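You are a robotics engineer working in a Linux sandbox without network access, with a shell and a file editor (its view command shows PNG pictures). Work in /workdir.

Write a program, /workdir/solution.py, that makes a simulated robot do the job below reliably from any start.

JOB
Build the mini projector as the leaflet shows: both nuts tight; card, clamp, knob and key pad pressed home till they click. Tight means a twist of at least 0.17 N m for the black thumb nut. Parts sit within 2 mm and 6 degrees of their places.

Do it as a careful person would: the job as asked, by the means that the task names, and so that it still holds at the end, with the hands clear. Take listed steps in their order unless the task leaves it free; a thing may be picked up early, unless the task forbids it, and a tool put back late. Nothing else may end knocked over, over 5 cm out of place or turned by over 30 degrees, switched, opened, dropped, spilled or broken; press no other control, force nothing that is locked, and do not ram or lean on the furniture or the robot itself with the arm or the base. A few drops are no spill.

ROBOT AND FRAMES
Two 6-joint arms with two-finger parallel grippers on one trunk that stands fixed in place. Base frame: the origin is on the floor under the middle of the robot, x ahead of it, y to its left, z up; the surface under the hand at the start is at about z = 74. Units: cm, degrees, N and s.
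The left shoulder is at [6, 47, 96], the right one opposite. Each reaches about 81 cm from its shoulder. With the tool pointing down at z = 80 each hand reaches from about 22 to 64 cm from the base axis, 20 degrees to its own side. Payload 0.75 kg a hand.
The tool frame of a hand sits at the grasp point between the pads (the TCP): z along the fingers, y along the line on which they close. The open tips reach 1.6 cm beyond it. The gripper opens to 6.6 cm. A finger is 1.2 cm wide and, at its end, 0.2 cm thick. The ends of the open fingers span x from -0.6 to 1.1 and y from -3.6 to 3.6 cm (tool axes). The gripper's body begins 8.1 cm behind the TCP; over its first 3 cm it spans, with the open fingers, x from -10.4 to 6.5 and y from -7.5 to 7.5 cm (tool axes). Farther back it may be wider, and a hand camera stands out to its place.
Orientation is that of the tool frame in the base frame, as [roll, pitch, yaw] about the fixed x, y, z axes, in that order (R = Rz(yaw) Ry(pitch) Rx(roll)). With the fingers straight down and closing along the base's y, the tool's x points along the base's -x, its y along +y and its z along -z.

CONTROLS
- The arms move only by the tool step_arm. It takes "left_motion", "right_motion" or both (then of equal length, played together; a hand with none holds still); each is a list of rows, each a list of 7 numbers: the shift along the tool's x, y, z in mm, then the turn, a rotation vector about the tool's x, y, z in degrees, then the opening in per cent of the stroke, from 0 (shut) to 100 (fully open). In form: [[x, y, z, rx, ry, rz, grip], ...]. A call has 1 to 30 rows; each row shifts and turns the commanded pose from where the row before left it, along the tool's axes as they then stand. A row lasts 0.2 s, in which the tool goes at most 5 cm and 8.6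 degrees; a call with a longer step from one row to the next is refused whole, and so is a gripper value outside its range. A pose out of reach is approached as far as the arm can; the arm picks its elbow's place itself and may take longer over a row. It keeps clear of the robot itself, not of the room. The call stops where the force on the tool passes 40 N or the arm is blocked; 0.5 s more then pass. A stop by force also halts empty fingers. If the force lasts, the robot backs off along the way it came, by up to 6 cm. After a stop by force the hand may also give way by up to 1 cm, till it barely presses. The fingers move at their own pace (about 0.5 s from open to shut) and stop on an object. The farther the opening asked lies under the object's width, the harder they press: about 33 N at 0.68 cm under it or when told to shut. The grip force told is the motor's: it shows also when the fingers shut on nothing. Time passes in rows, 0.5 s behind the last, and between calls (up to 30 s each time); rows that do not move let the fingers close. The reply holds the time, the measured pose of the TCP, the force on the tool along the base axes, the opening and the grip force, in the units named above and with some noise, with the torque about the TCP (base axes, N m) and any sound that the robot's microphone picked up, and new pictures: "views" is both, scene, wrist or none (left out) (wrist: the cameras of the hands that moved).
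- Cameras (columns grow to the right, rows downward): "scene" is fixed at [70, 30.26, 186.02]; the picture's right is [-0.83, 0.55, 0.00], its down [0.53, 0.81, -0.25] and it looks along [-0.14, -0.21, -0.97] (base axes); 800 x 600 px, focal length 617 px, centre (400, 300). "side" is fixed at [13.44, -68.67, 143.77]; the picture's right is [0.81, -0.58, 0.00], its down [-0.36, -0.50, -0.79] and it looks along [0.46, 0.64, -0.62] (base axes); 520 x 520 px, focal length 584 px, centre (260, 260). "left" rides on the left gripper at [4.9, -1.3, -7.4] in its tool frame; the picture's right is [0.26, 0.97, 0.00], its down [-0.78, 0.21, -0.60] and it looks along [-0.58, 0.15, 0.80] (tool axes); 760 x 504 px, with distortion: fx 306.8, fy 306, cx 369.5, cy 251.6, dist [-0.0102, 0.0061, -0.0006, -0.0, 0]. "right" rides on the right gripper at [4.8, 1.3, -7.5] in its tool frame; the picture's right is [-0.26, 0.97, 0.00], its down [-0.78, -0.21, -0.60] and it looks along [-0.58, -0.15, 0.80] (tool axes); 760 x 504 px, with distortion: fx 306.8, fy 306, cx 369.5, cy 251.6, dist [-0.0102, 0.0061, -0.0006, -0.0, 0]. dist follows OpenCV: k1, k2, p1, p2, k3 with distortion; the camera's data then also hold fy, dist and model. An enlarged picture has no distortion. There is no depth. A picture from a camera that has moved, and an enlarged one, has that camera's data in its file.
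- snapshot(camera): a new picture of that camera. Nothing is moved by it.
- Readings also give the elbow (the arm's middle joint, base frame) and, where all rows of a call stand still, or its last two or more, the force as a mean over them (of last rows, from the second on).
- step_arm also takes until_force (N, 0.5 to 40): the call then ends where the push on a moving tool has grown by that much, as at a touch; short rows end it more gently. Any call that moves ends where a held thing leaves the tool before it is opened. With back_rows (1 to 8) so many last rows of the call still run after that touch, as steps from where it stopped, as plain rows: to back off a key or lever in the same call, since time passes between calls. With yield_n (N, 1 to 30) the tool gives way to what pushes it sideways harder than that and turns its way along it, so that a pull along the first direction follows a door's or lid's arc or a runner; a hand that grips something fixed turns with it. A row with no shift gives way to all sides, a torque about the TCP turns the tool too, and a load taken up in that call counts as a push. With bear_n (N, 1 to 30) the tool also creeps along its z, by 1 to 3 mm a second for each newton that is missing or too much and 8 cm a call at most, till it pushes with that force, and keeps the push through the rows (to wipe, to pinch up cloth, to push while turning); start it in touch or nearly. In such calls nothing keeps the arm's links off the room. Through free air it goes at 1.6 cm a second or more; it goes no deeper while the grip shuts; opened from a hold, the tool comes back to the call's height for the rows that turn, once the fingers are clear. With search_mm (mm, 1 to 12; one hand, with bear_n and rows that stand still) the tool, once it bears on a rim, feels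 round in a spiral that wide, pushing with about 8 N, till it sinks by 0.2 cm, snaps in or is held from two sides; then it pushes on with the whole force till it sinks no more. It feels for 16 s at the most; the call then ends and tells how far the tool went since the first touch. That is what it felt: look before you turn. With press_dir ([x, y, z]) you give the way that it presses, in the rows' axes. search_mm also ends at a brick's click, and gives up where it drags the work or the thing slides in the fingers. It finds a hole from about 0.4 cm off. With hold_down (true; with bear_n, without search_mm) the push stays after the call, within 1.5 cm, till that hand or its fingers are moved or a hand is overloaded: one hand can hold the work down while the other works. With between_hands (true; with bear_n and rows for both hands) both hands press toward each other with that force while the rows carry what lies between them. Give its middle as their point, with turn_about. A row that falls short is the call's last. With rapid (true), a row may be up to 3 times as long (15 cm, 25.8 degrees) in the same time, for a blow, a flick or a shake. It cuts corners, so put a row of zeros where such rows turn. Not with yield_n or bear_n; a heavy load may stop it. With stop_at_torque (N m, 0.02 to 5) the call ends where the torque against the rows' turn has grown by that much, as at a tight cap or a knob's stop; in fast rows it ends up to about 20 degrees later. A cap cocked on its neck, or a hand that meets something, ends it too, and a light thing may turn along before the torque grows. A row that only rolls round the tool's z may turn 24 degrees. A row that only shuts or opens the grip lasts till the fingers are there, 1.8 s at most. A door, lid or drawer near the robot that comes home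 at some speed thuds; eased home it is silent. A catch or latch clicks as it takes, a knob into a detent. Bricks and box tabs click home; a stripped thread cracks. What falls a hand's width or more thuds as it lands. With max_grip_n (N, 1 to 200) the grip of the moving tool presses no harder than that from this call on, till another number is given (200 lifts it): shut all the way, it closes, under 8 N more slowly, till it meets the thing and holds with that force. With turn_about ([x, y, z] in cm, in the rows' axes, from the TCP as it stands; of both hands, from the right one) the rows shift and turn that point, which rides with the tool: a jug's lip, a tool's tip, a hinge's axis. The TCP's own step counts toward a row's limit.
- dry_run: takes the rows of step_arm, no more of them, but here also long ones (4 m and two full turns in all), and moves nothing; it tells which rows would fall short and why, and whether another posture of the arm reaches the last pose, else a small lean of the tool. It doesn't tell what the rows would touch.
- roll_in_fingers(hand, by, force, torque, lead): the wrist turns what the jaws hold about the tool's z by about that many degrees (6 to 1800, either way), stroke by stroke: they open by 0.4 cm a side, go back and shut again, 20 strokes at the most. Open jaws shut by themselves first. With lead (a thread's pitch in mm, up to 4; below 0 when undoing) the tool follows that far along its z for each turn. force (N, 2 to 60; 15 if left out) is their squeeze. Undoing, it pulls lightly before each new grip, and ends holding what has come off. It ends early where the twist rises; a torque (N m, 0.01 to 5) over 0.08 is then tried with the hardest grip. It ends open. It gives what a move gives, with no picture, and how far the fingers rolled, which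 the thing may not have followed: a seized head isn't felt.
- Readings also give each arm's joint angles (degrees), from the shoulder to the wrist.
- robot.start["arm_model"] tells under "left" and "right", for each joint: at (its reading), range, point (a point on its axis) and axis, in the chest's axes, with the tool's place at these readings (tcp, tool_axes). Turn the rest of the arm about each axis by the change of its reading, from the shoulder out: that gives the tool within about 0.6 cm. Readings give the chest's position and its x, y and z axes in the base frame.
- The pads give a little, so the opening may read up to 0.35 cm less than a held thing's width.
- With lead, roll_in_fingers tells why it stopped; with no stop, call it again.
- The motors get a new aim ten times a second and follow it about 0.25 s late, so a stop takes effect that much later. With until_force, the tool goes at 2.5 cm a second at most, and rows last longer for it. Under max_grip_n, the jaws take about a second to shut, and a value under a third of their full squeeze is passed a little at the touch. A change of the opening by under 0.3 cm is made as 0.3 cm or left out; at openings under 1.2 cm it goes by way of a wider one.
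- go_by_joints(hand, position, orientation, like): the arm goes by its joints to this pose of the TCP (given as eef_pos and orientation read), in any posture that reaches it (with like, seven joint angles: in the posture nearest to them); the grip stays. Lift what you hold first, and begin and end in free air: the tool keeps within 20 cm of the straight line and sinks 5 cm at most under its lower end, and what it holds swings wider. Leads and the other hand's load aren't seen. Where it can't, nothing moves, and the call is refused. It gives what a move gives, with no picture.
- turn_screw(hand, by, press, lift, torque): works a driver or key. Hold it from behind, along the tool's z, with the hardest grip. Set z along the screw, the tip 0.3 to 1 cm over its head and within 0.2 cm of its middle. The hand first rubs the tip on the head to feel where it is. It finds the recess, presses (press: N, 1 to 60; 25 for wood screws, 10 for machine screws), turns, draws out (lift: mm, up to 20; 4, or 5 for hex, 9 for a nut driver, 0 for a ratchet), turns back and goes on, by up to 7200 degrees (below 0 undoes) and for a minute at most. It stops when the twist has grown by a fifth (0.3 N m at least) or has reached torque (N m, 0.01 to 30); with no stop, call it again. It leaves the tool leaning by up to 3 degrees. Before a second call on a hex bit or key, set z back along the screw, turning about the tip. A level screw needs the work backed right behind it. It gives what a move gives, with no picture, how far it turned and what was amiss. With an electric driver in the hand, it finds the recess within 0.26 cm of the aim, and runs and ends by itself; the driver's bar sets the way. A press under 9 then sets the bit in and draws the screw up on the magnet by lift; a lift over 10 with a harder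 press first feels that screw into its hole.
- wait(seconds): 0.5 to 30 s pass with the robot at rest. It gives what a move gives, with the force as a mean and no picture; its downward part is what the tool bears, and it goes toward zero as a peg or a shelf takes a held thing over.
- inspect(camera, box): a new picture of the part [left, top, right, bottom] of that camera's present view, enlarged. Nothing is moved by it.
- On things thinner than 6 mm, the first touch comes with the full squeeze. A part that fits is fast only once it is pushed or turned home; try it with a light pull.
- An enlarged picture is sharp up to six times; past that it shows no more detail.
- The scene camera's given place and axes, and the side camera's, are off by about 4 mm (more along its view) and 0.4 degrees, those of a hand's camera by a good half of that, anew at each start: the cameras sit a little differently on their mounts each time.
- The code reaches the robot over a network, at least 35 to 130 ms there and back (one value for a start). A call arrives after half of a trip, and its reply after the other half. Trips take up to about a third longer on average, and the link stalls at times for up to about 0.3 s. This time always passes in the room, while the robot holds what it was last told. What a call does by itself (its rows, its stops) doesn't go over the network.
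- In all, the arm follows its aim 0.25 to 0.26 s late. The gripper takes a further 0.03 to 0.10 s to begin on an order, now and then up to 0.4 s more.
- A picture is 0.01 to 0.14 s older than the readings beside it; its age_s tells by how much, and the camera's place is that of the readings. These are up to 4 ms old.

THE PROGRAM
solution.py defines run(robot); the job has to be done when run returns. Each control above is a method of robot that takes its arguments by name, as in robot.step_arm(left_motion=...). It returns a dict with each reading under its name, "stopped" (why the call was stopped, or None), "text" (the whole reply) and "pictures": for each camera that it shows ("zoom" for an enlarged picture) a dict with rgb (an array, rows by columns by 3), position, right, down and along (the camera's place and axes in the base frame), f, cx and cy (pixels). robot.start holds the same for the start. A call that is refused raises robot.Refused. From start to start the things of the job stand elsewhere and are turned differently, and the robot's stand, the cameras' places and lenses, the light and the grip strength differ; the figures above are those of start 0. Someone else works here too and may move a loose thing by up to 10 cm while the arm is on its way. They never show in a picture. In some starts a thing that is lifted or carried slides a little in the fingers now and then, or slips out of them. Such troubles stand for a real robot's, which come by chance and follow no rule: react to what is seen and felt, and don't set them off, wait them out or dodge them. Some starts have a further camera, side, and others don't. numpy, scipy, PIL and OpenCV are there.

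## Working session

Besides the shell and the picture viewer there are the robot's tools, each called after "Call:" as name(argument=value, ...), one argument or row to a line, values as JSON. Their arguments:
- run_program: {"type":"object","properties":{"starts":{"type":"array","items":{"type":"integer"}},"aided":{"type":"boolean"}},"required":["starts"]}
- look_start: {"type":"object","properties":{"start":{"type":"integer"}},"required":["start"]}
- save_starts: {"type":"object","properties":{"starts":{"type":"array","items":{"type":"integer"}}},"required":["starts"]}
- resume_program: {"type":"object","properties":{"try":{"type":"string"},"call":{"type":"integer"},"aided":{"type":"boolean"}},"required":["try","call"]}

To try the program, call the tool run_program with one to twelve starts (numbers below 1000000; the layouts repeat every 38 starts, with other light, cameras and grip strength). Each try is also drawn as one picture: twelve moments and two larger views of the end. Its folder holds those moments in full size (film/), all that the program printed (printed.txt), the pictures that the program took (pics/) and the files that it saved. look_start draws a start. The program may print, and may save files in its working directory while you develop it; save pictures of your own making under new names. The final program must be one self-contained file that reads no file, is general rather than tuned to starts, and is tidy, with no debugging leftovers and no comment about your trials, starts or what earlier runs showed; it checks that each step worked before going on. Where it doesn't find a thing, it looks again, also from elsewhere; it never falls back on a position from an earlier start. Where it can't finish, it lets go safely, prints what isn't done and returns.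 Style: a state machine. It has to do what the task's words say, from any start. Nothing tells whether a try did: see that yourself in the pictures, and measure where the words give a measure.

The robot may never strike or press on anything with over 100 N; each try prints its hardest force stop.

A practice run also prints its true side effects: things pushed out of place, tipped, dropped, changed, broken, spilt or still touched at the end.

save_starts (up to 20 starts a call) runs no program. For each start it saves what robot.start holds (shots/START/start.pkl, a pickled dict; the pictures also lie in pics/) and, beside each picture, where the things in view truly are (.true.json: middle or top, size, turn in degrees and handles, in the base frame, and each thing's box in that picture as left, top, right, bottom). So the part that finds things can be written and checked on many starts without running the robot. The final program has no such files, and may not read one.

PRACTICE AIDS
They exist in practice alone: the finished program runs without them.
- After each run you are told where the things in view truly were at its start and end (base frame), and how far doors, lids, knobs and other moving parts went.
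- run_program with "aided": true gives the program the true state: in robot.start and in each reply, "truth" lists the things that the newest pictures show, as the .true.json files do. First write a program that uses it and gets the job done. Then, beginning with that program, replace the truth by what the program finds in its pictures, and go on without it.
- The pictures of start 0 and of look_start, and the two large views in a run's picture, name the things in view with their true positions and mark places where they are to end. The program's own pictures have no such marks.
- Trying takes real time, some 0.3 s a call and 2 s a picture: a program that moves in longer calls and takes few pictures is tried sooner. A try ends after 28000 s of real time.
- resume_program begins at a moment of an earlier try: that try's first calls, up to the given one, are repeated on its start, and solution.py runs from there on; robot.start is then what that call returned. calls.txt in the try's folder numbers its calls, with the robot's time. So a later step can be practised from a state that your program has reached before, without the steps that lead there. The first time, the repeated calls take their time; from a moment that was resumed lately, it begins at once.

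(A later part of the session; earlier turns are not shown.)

```bash
cd /workdir; cat src/80_job.py
```

```text
# ---------------------------------------------------------------- the job, as a state machine

IN_HAND = np.diag(np.square([0.12, 0.04, 0.12, 1.2 * DEG, 2.5 * DEG, 1.2 * DEG]))
SET_FREE, NUDGED = spread(0.12, 0.12, 2, 2), spread(0.07, 0.003, 0.02, 0.4)
ELBOW_ROOM = Shape([box(13, 10, (0, 7), GREY, True)], 5)
ROCKING = ((2.5, 0.12), (4.5, 0.22), (7.0, 0.32))
CATCH = {None: 0.0, "click": 0.2, "screw": 0.55}
STROKE, TIGHT = 160.0, 0.17
CHASSIS_WEIGHT, SHOULDER_LIMIT = 6.0, 16.2
VIEWPOINTS = ((-50, 20, 0.3), (50, 20, 0.3), (0, 24, 0.85), (120, 24, 0.85), (-120, 24, 0.85), (-70, 24, 0.85), (70, 24, 0.85), (0, 30, 0.3))
MOST_TROUBLES = 40


class Job:
    """Each state is a method that returns the next one."""

    def __init__(self, robot):
        self.robot, self.world = robot, World(robot)
        self.planner, self.arms = Planner(self.world), self.world.arms
        self.chassis, self.bench = self.world.named("chassis"), None
        self.steps, self.troubles, self.fumbles = list(LEAFLET_STEPS), 0, 0
        self.arm = self.thing = self.leg = self.step = self.host = self.turned = None

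    def run(self):
        state = self.survey
        while state:
            note("state", self, state.__name__)
            try:
                state = state()
            except (Trouble, self.robot.Refused) as trouble:
                print("%s: %s" % (state.__name__, trouble))
                self.troubles += 1
                state = self.recover if self.troubles < MOST_TROUBLES + 5 else None
        print("not done: " + ", ".join(step.name for step in self.steps) if self.steps else "the projector is built")

    @property
    def holding(self):
        return self.thing is not None and self.thing.held

    @property
    def seating(self):
        return bool(self.step and self.leg and self.leg.final)

    @property
    def clicked(self):
        return self.seating and self.step.finish == "click" and self.arm.heard.rfind("snap") > self.arm.heard.rfind("pop")

    # -- moving about

    def carried(self, arm):
        return [thing for thing in self.world.things if thing.parent is arm.tool]

    def travel(self, arm, pose):
        """Goes by the joints between two high poses, drawing the hand in and up as far as it takes to pass everything."""
        if arm.adrift:
            arm.jump(arm.pose)
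        start, end = inverse(arm.hand, arm.pose), inverse(arm.hand, pose)
        if np.isnan([start, end]).any():
            raise Trouble("a pose is out of reach")
        load = self.carried(arm)
        parts = [(shape, inv(arm.pose) @ T) for shape, T in arm.hand_items()] + [(thing.shape, thing.local) for thing in load]
        obstacles, tucked = self.world.obstacles(*load), np.array([0, -5, 92, 0, 93, 0])

        def pose_at(t, tuck):
            q = start + t * (end - start)
            return forward(arm.hand, q + tuck * math.sin(math.pi * t) ** 0.7 * (tucked - q) * (0, 1, 1, 1, 1, 0))

        best = (-np.inf, 0)
        for tuck in (0, 0.15, 0.35, 0.65, 1):
            poses = [pose_at(t, tuck) for t in np.linspace(0, 1, 21)]
            distance, angle = np.sum([gap(*pair) for pair in zip(poses, poses[1:])], axis=0)
            tests = np.linspace(0, 1, 3 + int(distance / 2 + angle / 20))[1:-1]
            room = min(clearance(shape, pose_at(t, tuck) @ T, obstacles, 0.8) for t in tests for shape, T in parts)
            best = max(best, (room, -tuck, max(distance / 3.5, angle / 7)))
            if room >= 0.8 or distance < 3:
                break
        count = 1 + int(1.3 * best[2])
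        eased = np.linspace(0, 1, count + 1)[1:]
        arm.glide([pose_at(min(1.0, 0.35 * t + 0.65 * t * t * (3 - 2 * t)), -best[1]) for t in eased] + [pose])

    def corners(self, arm):
        return np.vstack([apply(arm.pose, HAND_CORNERS)] + [apply(thing.pose, thing.shape.vertices) for thing in self.carried(arm)])

    def headroom(self, arm):
        """How far the hand, with what it holds, has to rise before it can travel."""
        return TRAVEL_HEIGHT - self.corners(arm)[:, 2].min()

    def rise(self, arm):
        """Brings the hand out from under the ledge and up to where it can travel, drawing it in if it is at full stretch."""
        headroom, (x, _, z) = self.headroom(arm), self.corners(arm).T
        if headroom > 0.5:
            out = shift((LEDGE_FRONT + LEDGE_GUARD - x[z < LEDGE_TOP]).max(initial=0)) @ arm.pose
            first, tops = raised(out, min(1.8, headroom)), [drawn_in(arm.hand, raised(out, headroom), distance) for distance in range(9)]
            top = next((top for top in tops if np.isfinite(strain(arm.hand, top))), first)
            arm.glide(line(arm.pose, first, 0.8) + line(first, top))

    def park(self, arm):
        if not arm.parked:
            pose = tool_down(14, -72 * MIRROR[arm.hand], 106, -70 * MIRROR[arm.hand])
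            if arm.aim is None:
                arm.jump(pose)
            else:
                self.rise(arm)
                self.travel(arm, pose)
            arm.parked = True

    def take_over(self, hand):
        """Makes this hand the working one; the other gets out of its way."""
        for arm in self.arms.values():
            if arm.hand != hand:
                self.park(arm)
        self.arm = self.arms[hand]
        self.rise(self.arm)

    def viewpoint(self, arm, point, distance, swing, slope):
        """A pose from which the hand's camera sees a place past the ledge, or None. The line of sight has this slope
        to the fingers, and is turned by swing from facing away from the shoulder."""
        bearing = math.atan2(*(point - SHOULDER[arm.hand])[1::-1]) / DEG
        for lean, back in ((0, 0), (15, 0), (30, 0), (0, 15), (0, 30), (0, 45)):
            pose = turn(1, back) @ turn(2, bearing) @ turn(1, -lean) @ turn(2, swing) @ turn(1, 180)
            sight = pose[:3, :3] @ unit([-slope, 0, 1])
            pose[:3, 3] = point - distance * sight - pose[:3, :3] @ arm.mount[:3, 3]
            if (point[0] + (LEDGE_TOP - point[2]) * sight[0] / sight[2] > LEDGE_FRONT + 3 and strain(arm.hand, pose) < 2.5
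                    and all(clearance(shape, pose, self.world.obstacles(), 2.5) > 2 for shape in (PALM, jaws(FULL_OPENING)))):
                return pose
        return None

    def peer(self, arm, point, distance, swing, slope=0.3):
        """Brings a hand's camera to see a place; False if it cannot get there."""
        pose = self.viewpoint(arm, point, distance, swing, slope)
        if pose is not None:
            if not self.carried(arm):
                arm.grip = FULL_OPENING
            self.travel(arm, pose)
        return pose is not None

    def look(self, thing, slacks, least=0.27):
        """Measures a thing, after the thing it sits in. Returns the picture, and which of them is not there."""
        view = self.world.view(self.arm.hand, thing.centre, thing.shape.radius + 2)
        host_seen = not thing.host or self.world.measure(view, thing.host, slacks)
        if thing.host and host_seen and self.world.measure(view, thing, SNUG, 0.22) or self.world.measure(view, thing, slacks, least):
            return view, None
        return view, thing if host_seen else thing.host

    def audit(self):
        moved = self.world.audit()
        if moved:
            raise Trouble("the %s has been moved" % moved[0].name)

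    # -- finding things

    def calibrate(self):
        """A hand looks at a large thing from several sides, which shows the errors of its joints and camera."""
        arm = self.arm
        large = [t for t in self.world.things if t.known and t.kind.large and t.name != "leaflet" and not t.parent]
        target = min(large, key=lambda t: np.linalg.norm(t.centre - SHOULDER[arm.hand]) - 15 * (t is self.chassis), default=None)
        for swing, distance in ((-70, 27), (0, 29), (70, 24)) if target else ():
            if self.peer(arm, target.centre, distance, swing):
                view = self.world.view(arm.hand)
                self.world.measure_fingers(view, arm)
                for thing in sorted(large, key=lambda t: t is not target):
                    if view.inside(view.project(thing.centre), 40) and np.linalg.norm(thing.centre - target.centre) < 30:
                        self.world.measure(view, thing, WIDE, 0.35)
        arm.calibrated = True
        return self.choose

    def survey(self):
        """Both arms stand aside and the scene camera looks the table over."""
        for arm in self.arms.values():
            self.park(arm)
        self.seek("scene")
        for thing in self.world.things:
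            thing.sought = False
        return self.sweep if self.needed() else self.choose

    def seek(self, eye):
        self.world.discover(eye)
        for thing in self.needed():
            if thing.lost and not thing.found:
                self.world.rummage(eye, thing)

    def needed(self):
        """The things still to be worked with whose place is not known."""
        names = {step.name for step in self.steps} | {self.chassis.name}
        return [thing for thing in self.world.things if (thing.name in names or thing.sought) and not thing.known and not thing.seated]

    def sweep(self):
        """The hands look for what the scene camera could not see."""
        for x, y in ((21, 14), (21, -14), (21, 38), (21, -36), (49, 25), (49, -25), (66, 18), (66, -18), (64, 50), (62, -42)):
            self.take_over("left" if y > 0 else "right")
            if not self.arm.calibrated:
                self.calibrate()
            if self.peer(self.arm, np.array([x, y, TABLE]), 32, math.copysign(min(70, 4 * (55 - abs(y))), y) * (x < 30)):
                self.seek(self.arm.hand)
            if not self.needed():
                return self.choose
        self.world.phantoms = []
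        for thing in self.needed():
            if not thing.found:
                self.world.forget(thing)
        raise Trouble("cannot find the " + ", ".join(thing.name for thing in self.needed()))

    def examine(self):
        """Looks at a part from close by and from several sides, till one of the ways in which it may lie stands out."""
        thing, looks, rivals = self.thing, [], [(1.0, Fit(self.thing.pose, spread(0.2, 0.2, 4, 5)))]
        self.take_over(min(HANDS, key=lambda hand: np.linalg.norm(thing.centre - SHOULDER[hand])))
        if not self.arm.calibrated:
            return self.calibrate
        for swing, distance, slope in VIEWPOINTS:
            unclear = len(looks) < 2 or len(looks) < 5 and len(rivals) > 1 and rivals[1][0] > 0.76 * rivals[0][0]
            if unclear and self.peer(self.arm, thing.centre, distance + 6 * thing.kind.large, swing, slope):
                look = self.world.glimpse(self.close_view(), thing)
                if in_sight(*look, thing.shape, thing.pose):
                    looks.append(look)
                    rivals = self.world.reconsider(looks, thing, rivals)
        if not rivals or thing.lost and not looks:
            self.lose(thing)
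        thing.doubtful = False
        return self.choose

    def lose(self, thing):
        """Gives up the place where a thing was believed to be, and looks round it."""
        self.world.phantoms += [] if thing.kind.large else [(thing.name, thing.centre[:2])]
        self.world.forget(thing)
        self.world.discover(self.arm.hand)
        raise Trouble("the %s is not where it was" % thing.name)

    # -- deciding

    def choose(self):
        """Picks the next errand: clearing the bench, setting the chassis there, or the leaflet's next step."""
        if not self.steps or self.troubles >= MOST_TROUBLES:
            return self.let_go if self.holding else self.finish
        if self.needed():
            return self.survey
        if self.turned is not None:
            self.take_over(self.leg.hand)
            return self.screw
        doubtful = [thing for thing in self.world.things if thing.doubtful and thing.known]
        if doubtful and not self.holding:
            self.thing, self.leg = doubtful[0], None
            return self.examine
        legs = self.carry_on() if self.holding else self.prepare() or self.next_step()
        if not legs:
            if self.holding:
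                return self.let_go
            self.thing.doubtful, self.leg = True, None
            raise Trouble("no way to take the " + self.thing.name)
        self.leg = legs[0]
        note("plan", self, legs)
        self.take_over(self.leg.hand)
        self.arm.heard = ""
        return self.carry if self.holding else self.approach if self.arm.calibrated else self.calibrate

    def prepare(self):
        """The legs of the next carry that sets up the work place, if there is one."""
        self.step = self.host = None
        if len(self.steps) < len(LEAFLET_STEPS):
            return []
        if self.bench is None:
            self.bench = self.planner.bench(self.chassis)
        hits = self.planner.in_the_way(self.bench[None])
        moving = gap(self.chassis.pose, self.bench)[0] > 3 or gap(self.chassis.pose, self.bench)[1] > 12
        self.world.reserved = [(ELBOW_ROOM, self.bench)]
        for self.thing, hit in zip(self.planner.loose_parts(), hits[:, 0]):
            if self.thing.moves < 2 and (hit and moving or self.planner.shut_in(self.thing, self.chassis, self.bench)):
                legs = self.planner.aside(self.thing)[1]
                if legs:
                    return legs
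        self.thing, self.world.reserved = self.chassis, []
        if moving and not hits.any() and self.chassis.moves < 2:
            return self.planner.to_table(self.chassis, self.bench[None], np.zeros(1))[1]
        return []

    def next_step(self):
        self.step, self.world.reserved = self.steps[0], []
        self.host = self.world.named(self.step.host)
        (_, legs), self.thing = min(((self.planner.to_seat(thing, self.step, self.host), thing) for thing in self.world.things
                                     if thing.name == self.step.name and not thing.seated), key=lambda plan: plan[0][0])
        return legs or self.make_room(self.thing)

    def make_room(self, wanted):
        """The legs that take away a loose part that keeps the hand from the wanted one, if there is one."""
        for thing, place in self.planner.blockers(wanted):
            self.world.reserved = [(ELBOW_ROOM, shift(*place))]
            legs = self.planner.aside(thing)[1]
            if legs:
                self.thing, self.step = thing, None
                return legs
        return []

    def carry_on(self):
        """The legs for a thing that is already in the hand: on to its goal, or else down on the table."""
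        legs = []
        if self.step and self.fumbles < 2:
            legs = self.planner.to_seat(self.thing, self.step, self.host)[1]
        elif self.thing is self.chassis:
            legs = self.planner.to_table(self.chassis, self.bench[None], np.zeros(1))[1]
        if not legs and self.fumbles < 4:
            self.step, legs = None, self.planner.aside(self.thing)[1]
< truncated lines 303-403 >
...hing.pose)]]
        others += world.obstacles(self.thing, self.chassis) + [(t.shape, t.pose) for t in world.riders(self.chassis)]
        return len(Outline(view, self.chassis.shape, self.chassis.pose, others, 400).uv)

    def beside(self, pose):
        """A pose near this one from which a large part in the hand does not hide the chassis."""
        thing, obstacles = self.thing, self.world.obstacles(self.thing)

        def cost(T):
            way = [blend(T, pose, share) for share in (0, 0.3, 0.6)]
            room = min(clearance(shape, B @ local, obstacles, 2) for B in way for shape, local in ((thing.shape, thing.local), (PALM, np.eye(4))))
            return strain(self.arm.hand, T) + gap(T, pose)[0] / 5 + 600 / (10 + self.shown(T)) + 100 * (room < 1.2)

        return min([pose] + [shift(distance * math.cos(bearing), distance * math.sin(bearing), rise) @ pose
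                             for bearing in np.arange(0, 360, 30) * DEG for distance in (13, 18) for rise in (1, 6)], key=cost)

    def carry(self):
        """Brings the part over its goal. If it has slid in the fingers, the plan is made anew."""
        arm, thing = self.arm, self.thing
        pose = raised(self.goal(), lift_for(thing.shape, self.leg.goal))
        blinds = self.seating and thing.kind.large
        self.travel(arm, self.beside(pose) if blinds else pose)
        self.sight(not blinds or self.shown(arm.pose) > 30)
        if blinds or not self.seating:
            self.audit()
        distance, angle = gap(inv(squared(thing.local, thing.grip)), self.leg.grip.pose)
        if (distance > 0.45 or angle > 8) and self.fumbles < 3:
            self.fumbles += 0.5
            return self.choose
        if blinds:
            arm.glide(line(arm.pose, raised(self.goal(), lift_for(thing.shape, self.leg.goal))))
        return self.insert if self.seating else self.set_down

    def height(self):
        """How far the held part's foot is above its place."""
        return -self.arm.miss(self.goal(), self.thing.local[:3, 3])[2]

    def way_down(self, gate):
        """Poses that bring the held part squarely over a gate and down toward it."""
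        arm = self.arm
        above = raised(gate, max(arm.pose[2, 3] - gate[2, 3], 2 * RUN_IN))
        return line(arm.pose, above) + line(above, raised(gate, 2 * RUN_IN))

    def set_down(self):
        arm, goal = self.arm, self.goal()
        arm.line_up(goal, self.way_down(goal), 0.0)
        arm.creep(goal, 0.3, 0.5)
        arm.creep(goal, -0.3)
        return self.release

    def insert(self):
        """Lowers the part into its seat. If it cannot be rocked in, it is lifted and aimed anew."""
        arm, depth, large = self.arm, self.step.depth, self.thing.kind.large
        for attempt in range(4):
            mouth = 5.6 if large and not attempt else depth
            gate = raised(self.goal(), mouth)
            arm.line_up(gate, self.way_down(gate), 0.5 if large else 1.0)
            self.sight(not large, 1.18 if attempt % 2 else 1.45)
            gate = raised(self.goal(), mouth)
            for height, gain in ((2.2, 0.5), (1.2, 0.4), (0.75, 0.5), (0.35, 0.4), (-0.5, 0.0)):
                if height + depth - mouth < arm.height - 0.3:
                    arm.creep(gate, height + depth - mouth, gain)
            note("descend", self, self.height(), depth, arm.miss(self.goal(), self.thing.local[:3, 3]))
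            if self.height() < depth - 0.35 and self.step.finish != "screw":
                arm.creep(gate, -mouth - (0.25 if self.step.finish or large else 0.1))
            if self.work_in():
                return self.press if self.step.finish == "click" else self.release
        raise Trouble("the %s does not enter its seat" % self.thing.name)

    def rock_down(self, levels):
        """Rocks the part toward the bottom of its guides, more firmly while it sticks."""
        arm, catch, levels = self.arm, CATCH[self.step.finish], list(levels)
        for _ in range(3 * len(levels)):
            if not levels or self.clicked or self.height() < max(catch + 0.12, 0.22):
                break
            before, (force, size) = self.height(), levels[0]
            arm.rock(raised(self.goal(), max(catch, before - 0.3)), force, size if before > self.step.depth - 0.4 else min(size, 0.15))
            note("rock", self, len(ROCKING) - len(levels), before)
            if self.height() > before - 0.15:
                levels.pop(0)

    def work_in(self):
        """True once the part is well inside its guides. A picture tells whether it has only slid up in the fingers."""
        self.rock_down(ROCKING)
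        if not self.clicked:
            before, height = self.thing.local, self.height()
            self.world.measure(self.close_view(), self.thing, NARROW, lead=1.6)
            if gap(before, self.thing.local)[1] > 9:
                raise Trouble("the %s has turned in the fingers" % self.thing.name)
            if self.height() > height + 0.12:
                self.rock_down(ROCKING[:2])
        return self.clicked or self.height() < self.step.depth - (0.2 if self.step.finish else 0.4)

    def press(self):
        """Pushes the part home through the grip, harder and harder until it clicks."""
        arm = self.arm
        pose = raised(arm.pose, -max(0.0, min(self.height(), 0.25)))
        for force in (10, 15, 20):
            note("press", self, force, self.height())
            if self.clicked:
                break
            arm.send([arm.leaning(pose, force)] * 2)
        note("press", self, 0, self.height())
        return self.release

    def release(self):
        arm, thing = self.arm, self.thing
        if self.seating:
            arm.send([arm.leaning(arm.pose, 0)])
            thing.attach(self.host, thing.pose, SET_FREE)
            self.chassis.loosen(NUDGED)
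        else:
            held_at = thing.pose
            self.world.lay(thing, held_at)
            thing.fade(0.0, spread(0.4, 0.02, 0.1, 3))
            thing.moves += 1
            thing.doubtful = self.fumbles >= 1 or gap(held_at, thing.pose)[1] > 8 or thing.kind.rest_near(held_at)[0] >= thing.kind.usual
        if self.seating and self.step.finish == "screw":
            self.turned = 0.0
            return self.screw
        self.withdraw(self.leg.grip.span + (0.5 if self.seating else 1.0))
        if self.seating and self.step.finish == "click" and not self.clicked:
            return self.push_home
        return self.verify if self.seating else self.choose

    def withdraw(self, opening):
        """Opens the fingers and draws them off, going on past the stop that tells of the thing leaving them."""
        arm = self.arm
        arm.set_grip(opening)
        top = raised(arm.pose, max(5.0, self.headroom(arm)), way_out(arm.pose))
        try:
            arm.glide(line(arm.pose, top, 1.5))
        except Trouble:
            arm.glide(line(arm.pose, top, 1.5))

    def round_nut(self):
        """The tool pose with the fingers round the nut on its stud, and the wrist at the start of a stroke."""
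        pose = shift(*apply(self.host.pose, self.step.seat[:3, 3])) @ turn(0, 180) @ shift(z=-TIP - 0.55)
        return pose @ turn(2, -STROKE - MIRROR[self.arm.hand] * self.arm.angles(pose)[5]) @ shift(-0.1)

    def return_to_nut(self):
        """Comes back from above, once the nut shows on its stud."""
        arm, thing = self.arm, self.thing
        self.travel(arm, raised(self.round_nut(), 7))
        gone = self.look(thing, WIDE)[1]
        if gone:
            self.world.forget(gone)
        if gone is thing or not gone and np.linalg.norm((thing.local - self.step.seat)[:2, 3]) > 0.35:
            self.turned = None
        if gone or self.turned is None:
            raise Trouble("the nut does not show on its stud")
        arm.glide(line(arm.pose, self.round_nut(), 1.0))

    def regrip(self):
        """Opens the fingers, winds the wrist back, looks where the stud is now and takes the nut anew."""
        arm = self.arm
        arm.set_grip(3.8)
        if arm.miss(self.round_nut())[2] < -2:
            self.return_to_nut()
        else:
            arm.play(arm.roll_rows(-STROKE - arm.roll, 24))
        before = self.round_nut()
        self.chassis.loosen(NUDGED * 9)
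        self.sight_work(self.close_view())
        pose = self.round_nut()
        if gap(before, pose)[0] > 0.8:
            return False
        arm.glide([pose] * 2)
        for slack in (0.13, 0.14, 0.17, 0.2, 0.24, 0.28, 0.32):
            if np.linalg.norm(arm.miss(pose)) > slack:
                arm.settle(pose)
        arm.set_grip(0)
        return self.leg.grip.width - 0.45 < arm.opening < self.leg.grip.width + 0.25

    def screw(self):
        """Runs the nut down stroke by stroke till the twist stops the wrist, then makes sure of that twist."""
        arm, limit = self.arm, TIGHT + 0.05
        for _ in range(14):
            if not self.regrip():
                break
            stopped = arm.play(arm.roll_rows(2 * STROKE, 24 if self.turned < 1400 else 11), stop_at_torque=limit)
            self.turned += arm.roll + STROKE
            note("stroke", self, self.turned, stopped)
            if not self.fingers_full() or stopped and "torque" not in stopped:
                break
            for _ in range(4 if stopped or arm.twist > TIGHT else 0):
                arm.play(arm.roll_rows(2.5, 1.25) + arm.rows_to([arm.aim] * 2))
                note("stroke", self, self.turned, "")
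                if arm.twist > limit + 0.03:
                    self.withdraw(3.8)
                    return self.verify
            if stopped and self.turned > 1800:
                limit = max(TIGHT, limit - 0.02)
        self.world.forget(self.chassis)
        self.withdraw(3.8)
        raise Trouble("the nut is not tight yet")

    def push_home(self):
        """Presses on the part's top with the shut fingertips until it clicks."""
        arm, thing = self.arm, self.thing
        for _ in range(2):
            if self.look(thing, NARROW)[1] or gap(thing.local, self.seat())[0] > 1.2:
                break
            top = apply(thing.pose, (0, 0, thing.shape.high[2]))
            bearing = math.atan2(*(top - SHOULDER[arm.hand])[1::-1]) / DEG
            pose = min((shift(*top) @ turn(2, bearing) @ turn(1, -lean) @ turn(2, heading(thing.pose) + half - bearing) @ turn(1, 180)
                        @ shift(-TIP_MIDDLE, 0, -TIP) for lean in (0, 10, 20) for half in (0, 180)), key=lambda T: strain(arm.hand, T))
            arm.grip = 0.0
            self.travel(arm, raised(pose, 5))
            arm.line_up(pose, self.way_down(pose))
            arm.creep(pose, 0.4, 0.5)
            arm.creep(pose, -0.2)
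            for force in (14, 20, 25, 29, 33, 37, 41):
                stopped = arm.play(arm.rows_to([arm.leaning(pose, force)] * 2))
                note("press", self, force, -arm.miss(pose)[2])
                if stopped or self.clicked:
                    break
            arm.send([arm.leaning(arm.pose, 0)])
            arm.glide(line(arm.pose, raised(pose, 5), 1.5))
            arm.set_grip(3.0)
            if self.clicked:
                break
        return self.verify

    def seat(self):
        """The part's place in its host's frame, turned as the part is."""
        return min((self.step.seat @ twin for twin in self.thing.kind.twins), key=lambda T: gap(T, self.thing.local)[1])

    def shows_seated(self):
        """Looks at the seat from two sides, and from more while another pose fits the pictures better.
        If that pose stays ahead, the part is taken to be there. A nut that has run all the way down is on its stud."""
        thing, check = self.thing, SeatCheck(self.world, self.thing, self.seat())
        for swing in (None, 60, -60, 0):
            if swing is None or self.peer(self.arm, apply(self.host.pose @ check.seat, thing.shape.centre), 22, swing):
                view = self.close_view()
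                self.world.measure(view, self.chassis, SNUG if thing.kind.large else NARROW)
                if (self.turned or 0) > 1400:
                    return True
                check.add(view)
                if len(check.looks) > 1 and (check.passes(0.0175 * len(check.looks)) or check.lead > 0.2):
                    break
        if check.passes(0.07):
            return True
        if check.rivals and check.rivals[0].merit > 0.27:
            thing.attach(self.host, self.host.pose @ check.rivals[0].pose, spread(0.2, 0.2, 3, 3))
        else:
            self.world.forget(thing)
        return False

    def verify(self):
        """A step is done when the part has clicked or, if it has no catch, shows in its seat."""
        thing, seat = self.thing, self.seat()
        if not self.clicked and not self.shows_seated():
            raise Trouble("the %s does not sit in its place" % thing.name)
        if self.step.finish == "click" and not self.clicked:
            raise Trouble("the %s has not clicked" % thing.name)
        thing.attach(self.host, self.host.pose @ seat, spread(0.025, 0.01, 0.2, 0.3))
        thing.seated, self.turned, self.arm.heard = True, None, ""
        note("seated", self)
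        if self.steps.pop(0).name == "cover":
            self.world.close_up(self.chassis)
        return self.choose

    # -- when something went wrong

    def recover(self):
        """Gets the hand clear. What it still holds, it keeps."""
        arm, thing = self.arm, self.thing
        if arm is None:
            return self.choose
        arm.set_grip(arm.grip)
        if self.clicked:
            return self.release
        if self.holding and not self.fingers_full():
            self.world.forget(thing)
        if self.carried(arm):
            self.fumbles += 1
        else:
            arm.set_grip(max(arm.grip, arm.opening + 0.6), max_grip_n=200)
        if self.leg and thing:
            thing.shunned.append((self.leg.hand, self.leg.grip.pose))
        self.rise(arm)
        return self.choose

    def let_go(self):
        """Lowers what is held till it touches a free part of the table, and opens the fingers."""
        thing = self.thing
        self.take_over(thing.parent.parent.hand)
        arm = self.arm
        spots = np.array([(x, y) for x in range(24, 60, 3) for y in range(-36, 46, 3)], float)
        poses = np.array([shift(*spot - thing.centre[:2]) @ arm.pose for spot in spots])
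        room = np.minimum(self.world.room(spots, thing) - thing.shape.radius, 4)
        self.travel(arm, poses[np.argmax(room - strain(arm.hand, poses))])
        low = raised(arm.pose, self.headroom(arm) - (TRAVEL_HEIGHT - TABLE) - 0.3)
        arm.play(arm.rows_to(arm.aims_along([arm.angles(pose) for pose in line(arm.pose, low, 1.0)])), until_force=12)
        self.world.forget(thing)
        arm.set_grip(arm.opening + 1.0)
        self.rise(arm)
        return self.choose

    def finish(self):
        for arm in self.arms.values():
            self.park(arm)


def run(robot):
    Job(robot).run()
```

```bash
cd /workdir; cat src/50_belief.py; cat dev/ld.py; ls runs/050_start224 | head -80; grep -n -i "trouble\|audit\|enter\|moved" runs/050_start224/log.txt | head -80
```

```text
# ---------------------------------------------------------------- one Kalman filter for arms, cameras and things

class Belief:
    """The joint uncertainty of all frames, six error terms each."""

    def __init__(self):
        self.frames, self.cov = [], np.zeros((0, 0))

    def enrol(self, frame):
        self.frames.append(frame)
        self.cov = np.pad(self.cov, (0, 6))
        return slice(len(self.cov) - 6, len(self.cov))

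    def update(self, H, innovation, noise):
        gain = np.linalg.solve(H @ self.cov @ H.T + noise, H @ self.cov).T
        self.cov -= gain @ H @ self.cov
        self.cov = (self.cov + self.cov.T) / 2
        change = gain @ innovation
        for frame in self.frames:
            frame.correct(change[frame.slot])


class Frame:
    """A pose relative to a parent frame. Its errors are a shift and a turn in the parent's axes."""

    def __init__(self, belief, parent, local, cov):
        self.belief, self.parent, self.local = belief, parent, local
        self.slot = belief.enrol(self)
        self.loosen(cov)

    @property
    def pose(self):
        return self.parent.pose @ self.local if self.parent else self.local

    def attach(self, parent, pose, cov):
        self.parent, self.local = parent, inv(parent.pose) @ pose if parent else pose
        self.fade(0.0, cov)

    def loosen(self, cov):
        self.belief.cov[self.slot, self.slot] += cov

    def fade(self, keep, cov):
        self.belief.cov[self.slot] *= keep
        self.belief.cov[:, self.slot] *= keep
        self.loosen((1 - keep ** 2) * cov)

    def correct(self, change):
        origin = self.local[:3, 3]
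        self.local = shift(*origin) @ from_twist(change) @ shift(*-origin) @ self.local

    def sway(self):
        """The twist about the base origin that each error term gives this frame."""
        H = self.parent.sway() if self.parent else np.zeros((6, len(self.belief.cov)))
        H[:, self.slot] += adjoint((self.parent.pose if self.parent else np.eye(4)) @ shift(*self.local[:3, 3]))
        return H

    def rides_on(self, other):
        return self.parent is not None and (self.parent is other or self.parent.rides_on(other))


class Joints(Frame):
    """An arm's tool as its joints place it. Its errors are the offsets of the joint readings."""

    BENDING = np.array([0.0, 0.0, 0.05, 0.35, 0.4, 0.0])

    def __init__(self, belief, hand):
        super().__init__(belief, None, np.eye(4), np.diag(np.square(np.array([0.9, 0.6, 0.7, 1.6, 1.0, 1.4]) * DEG)))
        self.hand, self.offsets, self.read, self.bend = hand, np.zeros(6), np.zeros(6), np.zeros(6)

    def take(self, read):
        self.read, self.bend = read, self.BENDING * gravity_torques(self.hand, read)
        self.correct(np.zeros(6))

    def correct(self, change):
        self.offsets = self.offsets + change / DEG
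        self.local = forward(self.hand, self.read + self.offsets + self.bend)

    def sway(self):
        H = np.zeros((6, len(self.belief.cov)))
        H[:, self.slot] = adjoint(shift(*self.local[:3, 3])) @ jacobian(self.hand, self.read + self.offsets)
        return H
# load a saved job state: job=state('031_start18', call=None)
import sys,glob,re,types,os,numpy as np
src=''.join(open(f).read() for f in sorted(glob.glob('/workdir/src/[1-9]*.py')))+open('/workdir/dev/notes.py').read().replace("_OUT = open('log.txt', 'w')","_OUT = __import__('sys').stdout")
import __main__
exec(compile(src,'solution','exec'),__main__.__dict__)
G=__main__.__dict__
def state(run,call=None):
    fs=sorted(glob.glob('/workdir/runs/%s/s*.pkl'%run),key=lambda f:int(re.findall(r's(\d+)\.pkl',f)[0]))
    f=[x for x in fs if call is None or int(re.findall(r's(\d+)\.pkl',x)[0])<=call][-1]
    proxy=G['_Proxy'](types.SimpleNamespace(start={},Refused=KeyError))
    job,proxy.start,c=G['_load'](f,proxy); G['_J'][0]=job; print('state',c)
    for t in job.world.things: t.__dict__.setdefault('doubtful',False); t.__dict__.setdefault('lost',False); t.__dict__.setdefault('least',1.0)
    job.world.__dict__.setdefault('phantoms',[])
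    for v in proxy.start['pictures'].values(): v['rgb']=np.zeros(v['shape'],np.uint8)
    return job
calls.txt
film
film.png
log.pkl
log.txt
o001.jpg
o002.jpg
o003.jpg
o004.jpg
o005.jpg
o006.jpg
o007.jpg
o008.jpg
o009.jpg
o010.jpg
o011.jpg
o012.jpg
o013.jpg
o014.jpg
o015.jpg
o016.jpg
o017.jpg
o018.jpg
o019.jpg
o020.jpg
o021.jpg
o022.jpg
o023.jpg
o024.jpg
o025.jpg
o026.jpg
o027.jpg
o028.jpg
o029.jpg
o030.jpg
o031.jpg
o032.jpg
o033.jpg
o034.jpg
o035.jpg
o036.jpg
o037.jpg
o038.jpg
o039.jpg
o040.jpg
o041.jpg
o042.jpg
o043.jpg
o044.jpg
o045.jpg
o046.jpg
o047.jpg
o048.jpg
o049.jpg
o050.jpg
o051.jpg
o052.jpg
o053.jpg
o054.jpg
o055.jpg
o056.jpg
o057.jpg
o058.jpg
o059.jpg
o060.jpg
o061.jpg
o062.jpg
o063.jpg
o064.jpg
o065.jpg
o066.jpg
o067.jpg
o068.jpg
o069.jpg
o070.jpg
o071.jpg
o072.jpg
o073.jpg
o074.jpg
o075.jpg
2:   enter leaflet 0.30 [62.6 5.8] 3
3:   enter cover 0.54 [46.2 -31.2] 93
4:   enter rack 0.52 [43.8 30.7] -105
5:   enter chassis 0.51 [48.7 7.0] 24
6:   enter cradle 0.68 [39.9 -15.7] 90
7:   enter stand 0.63 [26.7 20.0] 88
8:   enter lamp 0.61 [56.5 45.8] 114
9:   enter clamp 0.60 [27.1 1.1] 57
10:   enter keypad 0.59 [27.9 -8.6] 89
11:   enter knob 0.50 [28.2 -34.5] -3
12:   enter funnel 0.47 [55.0 36.9] -39
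13:   enter board 0.44 [31.1 12.2] 77
14:   enter speaker 0.44 [27.6 29.1] 23
15:   enter nut 0.42 [34.7 -8.5] 4
16:   enter nut 0.39 [35.0 -44.2] 18
17:   enter fan 0.33 [30.2 41.5] 111
18:   enter lens 0.32 [45.8 -10.4] -163
37:   audit chassis 925 of 6464
39:approach: the chassis has been moved
56:   audit board 53 of 291
58:   audit lens 82 of 418
60:approach: the board has been moved
66:   audit board 32 of 291
68:approach: the board has been moved
74:   audit board 33 of 309
76:approach: the board has been moved
99:   audit board 100 of 464
101:approach: the board has been moved
124:   audit clamp 14 of 89
126:approach: the clamp has been moved
150:   audit board 75 of 353
152:approach: the board has been moved
158:   audit board 82 of 376
160:approach: the board has been moved
194:   audit speaker 30 of 189
535:   audit clamp 27 of 174
537:approach: the clamp has been moved
590:   enter cover 0.61 [45.1 -34.6] 94
717:   enter projector 0.57 [34.1 2.2] 4
```

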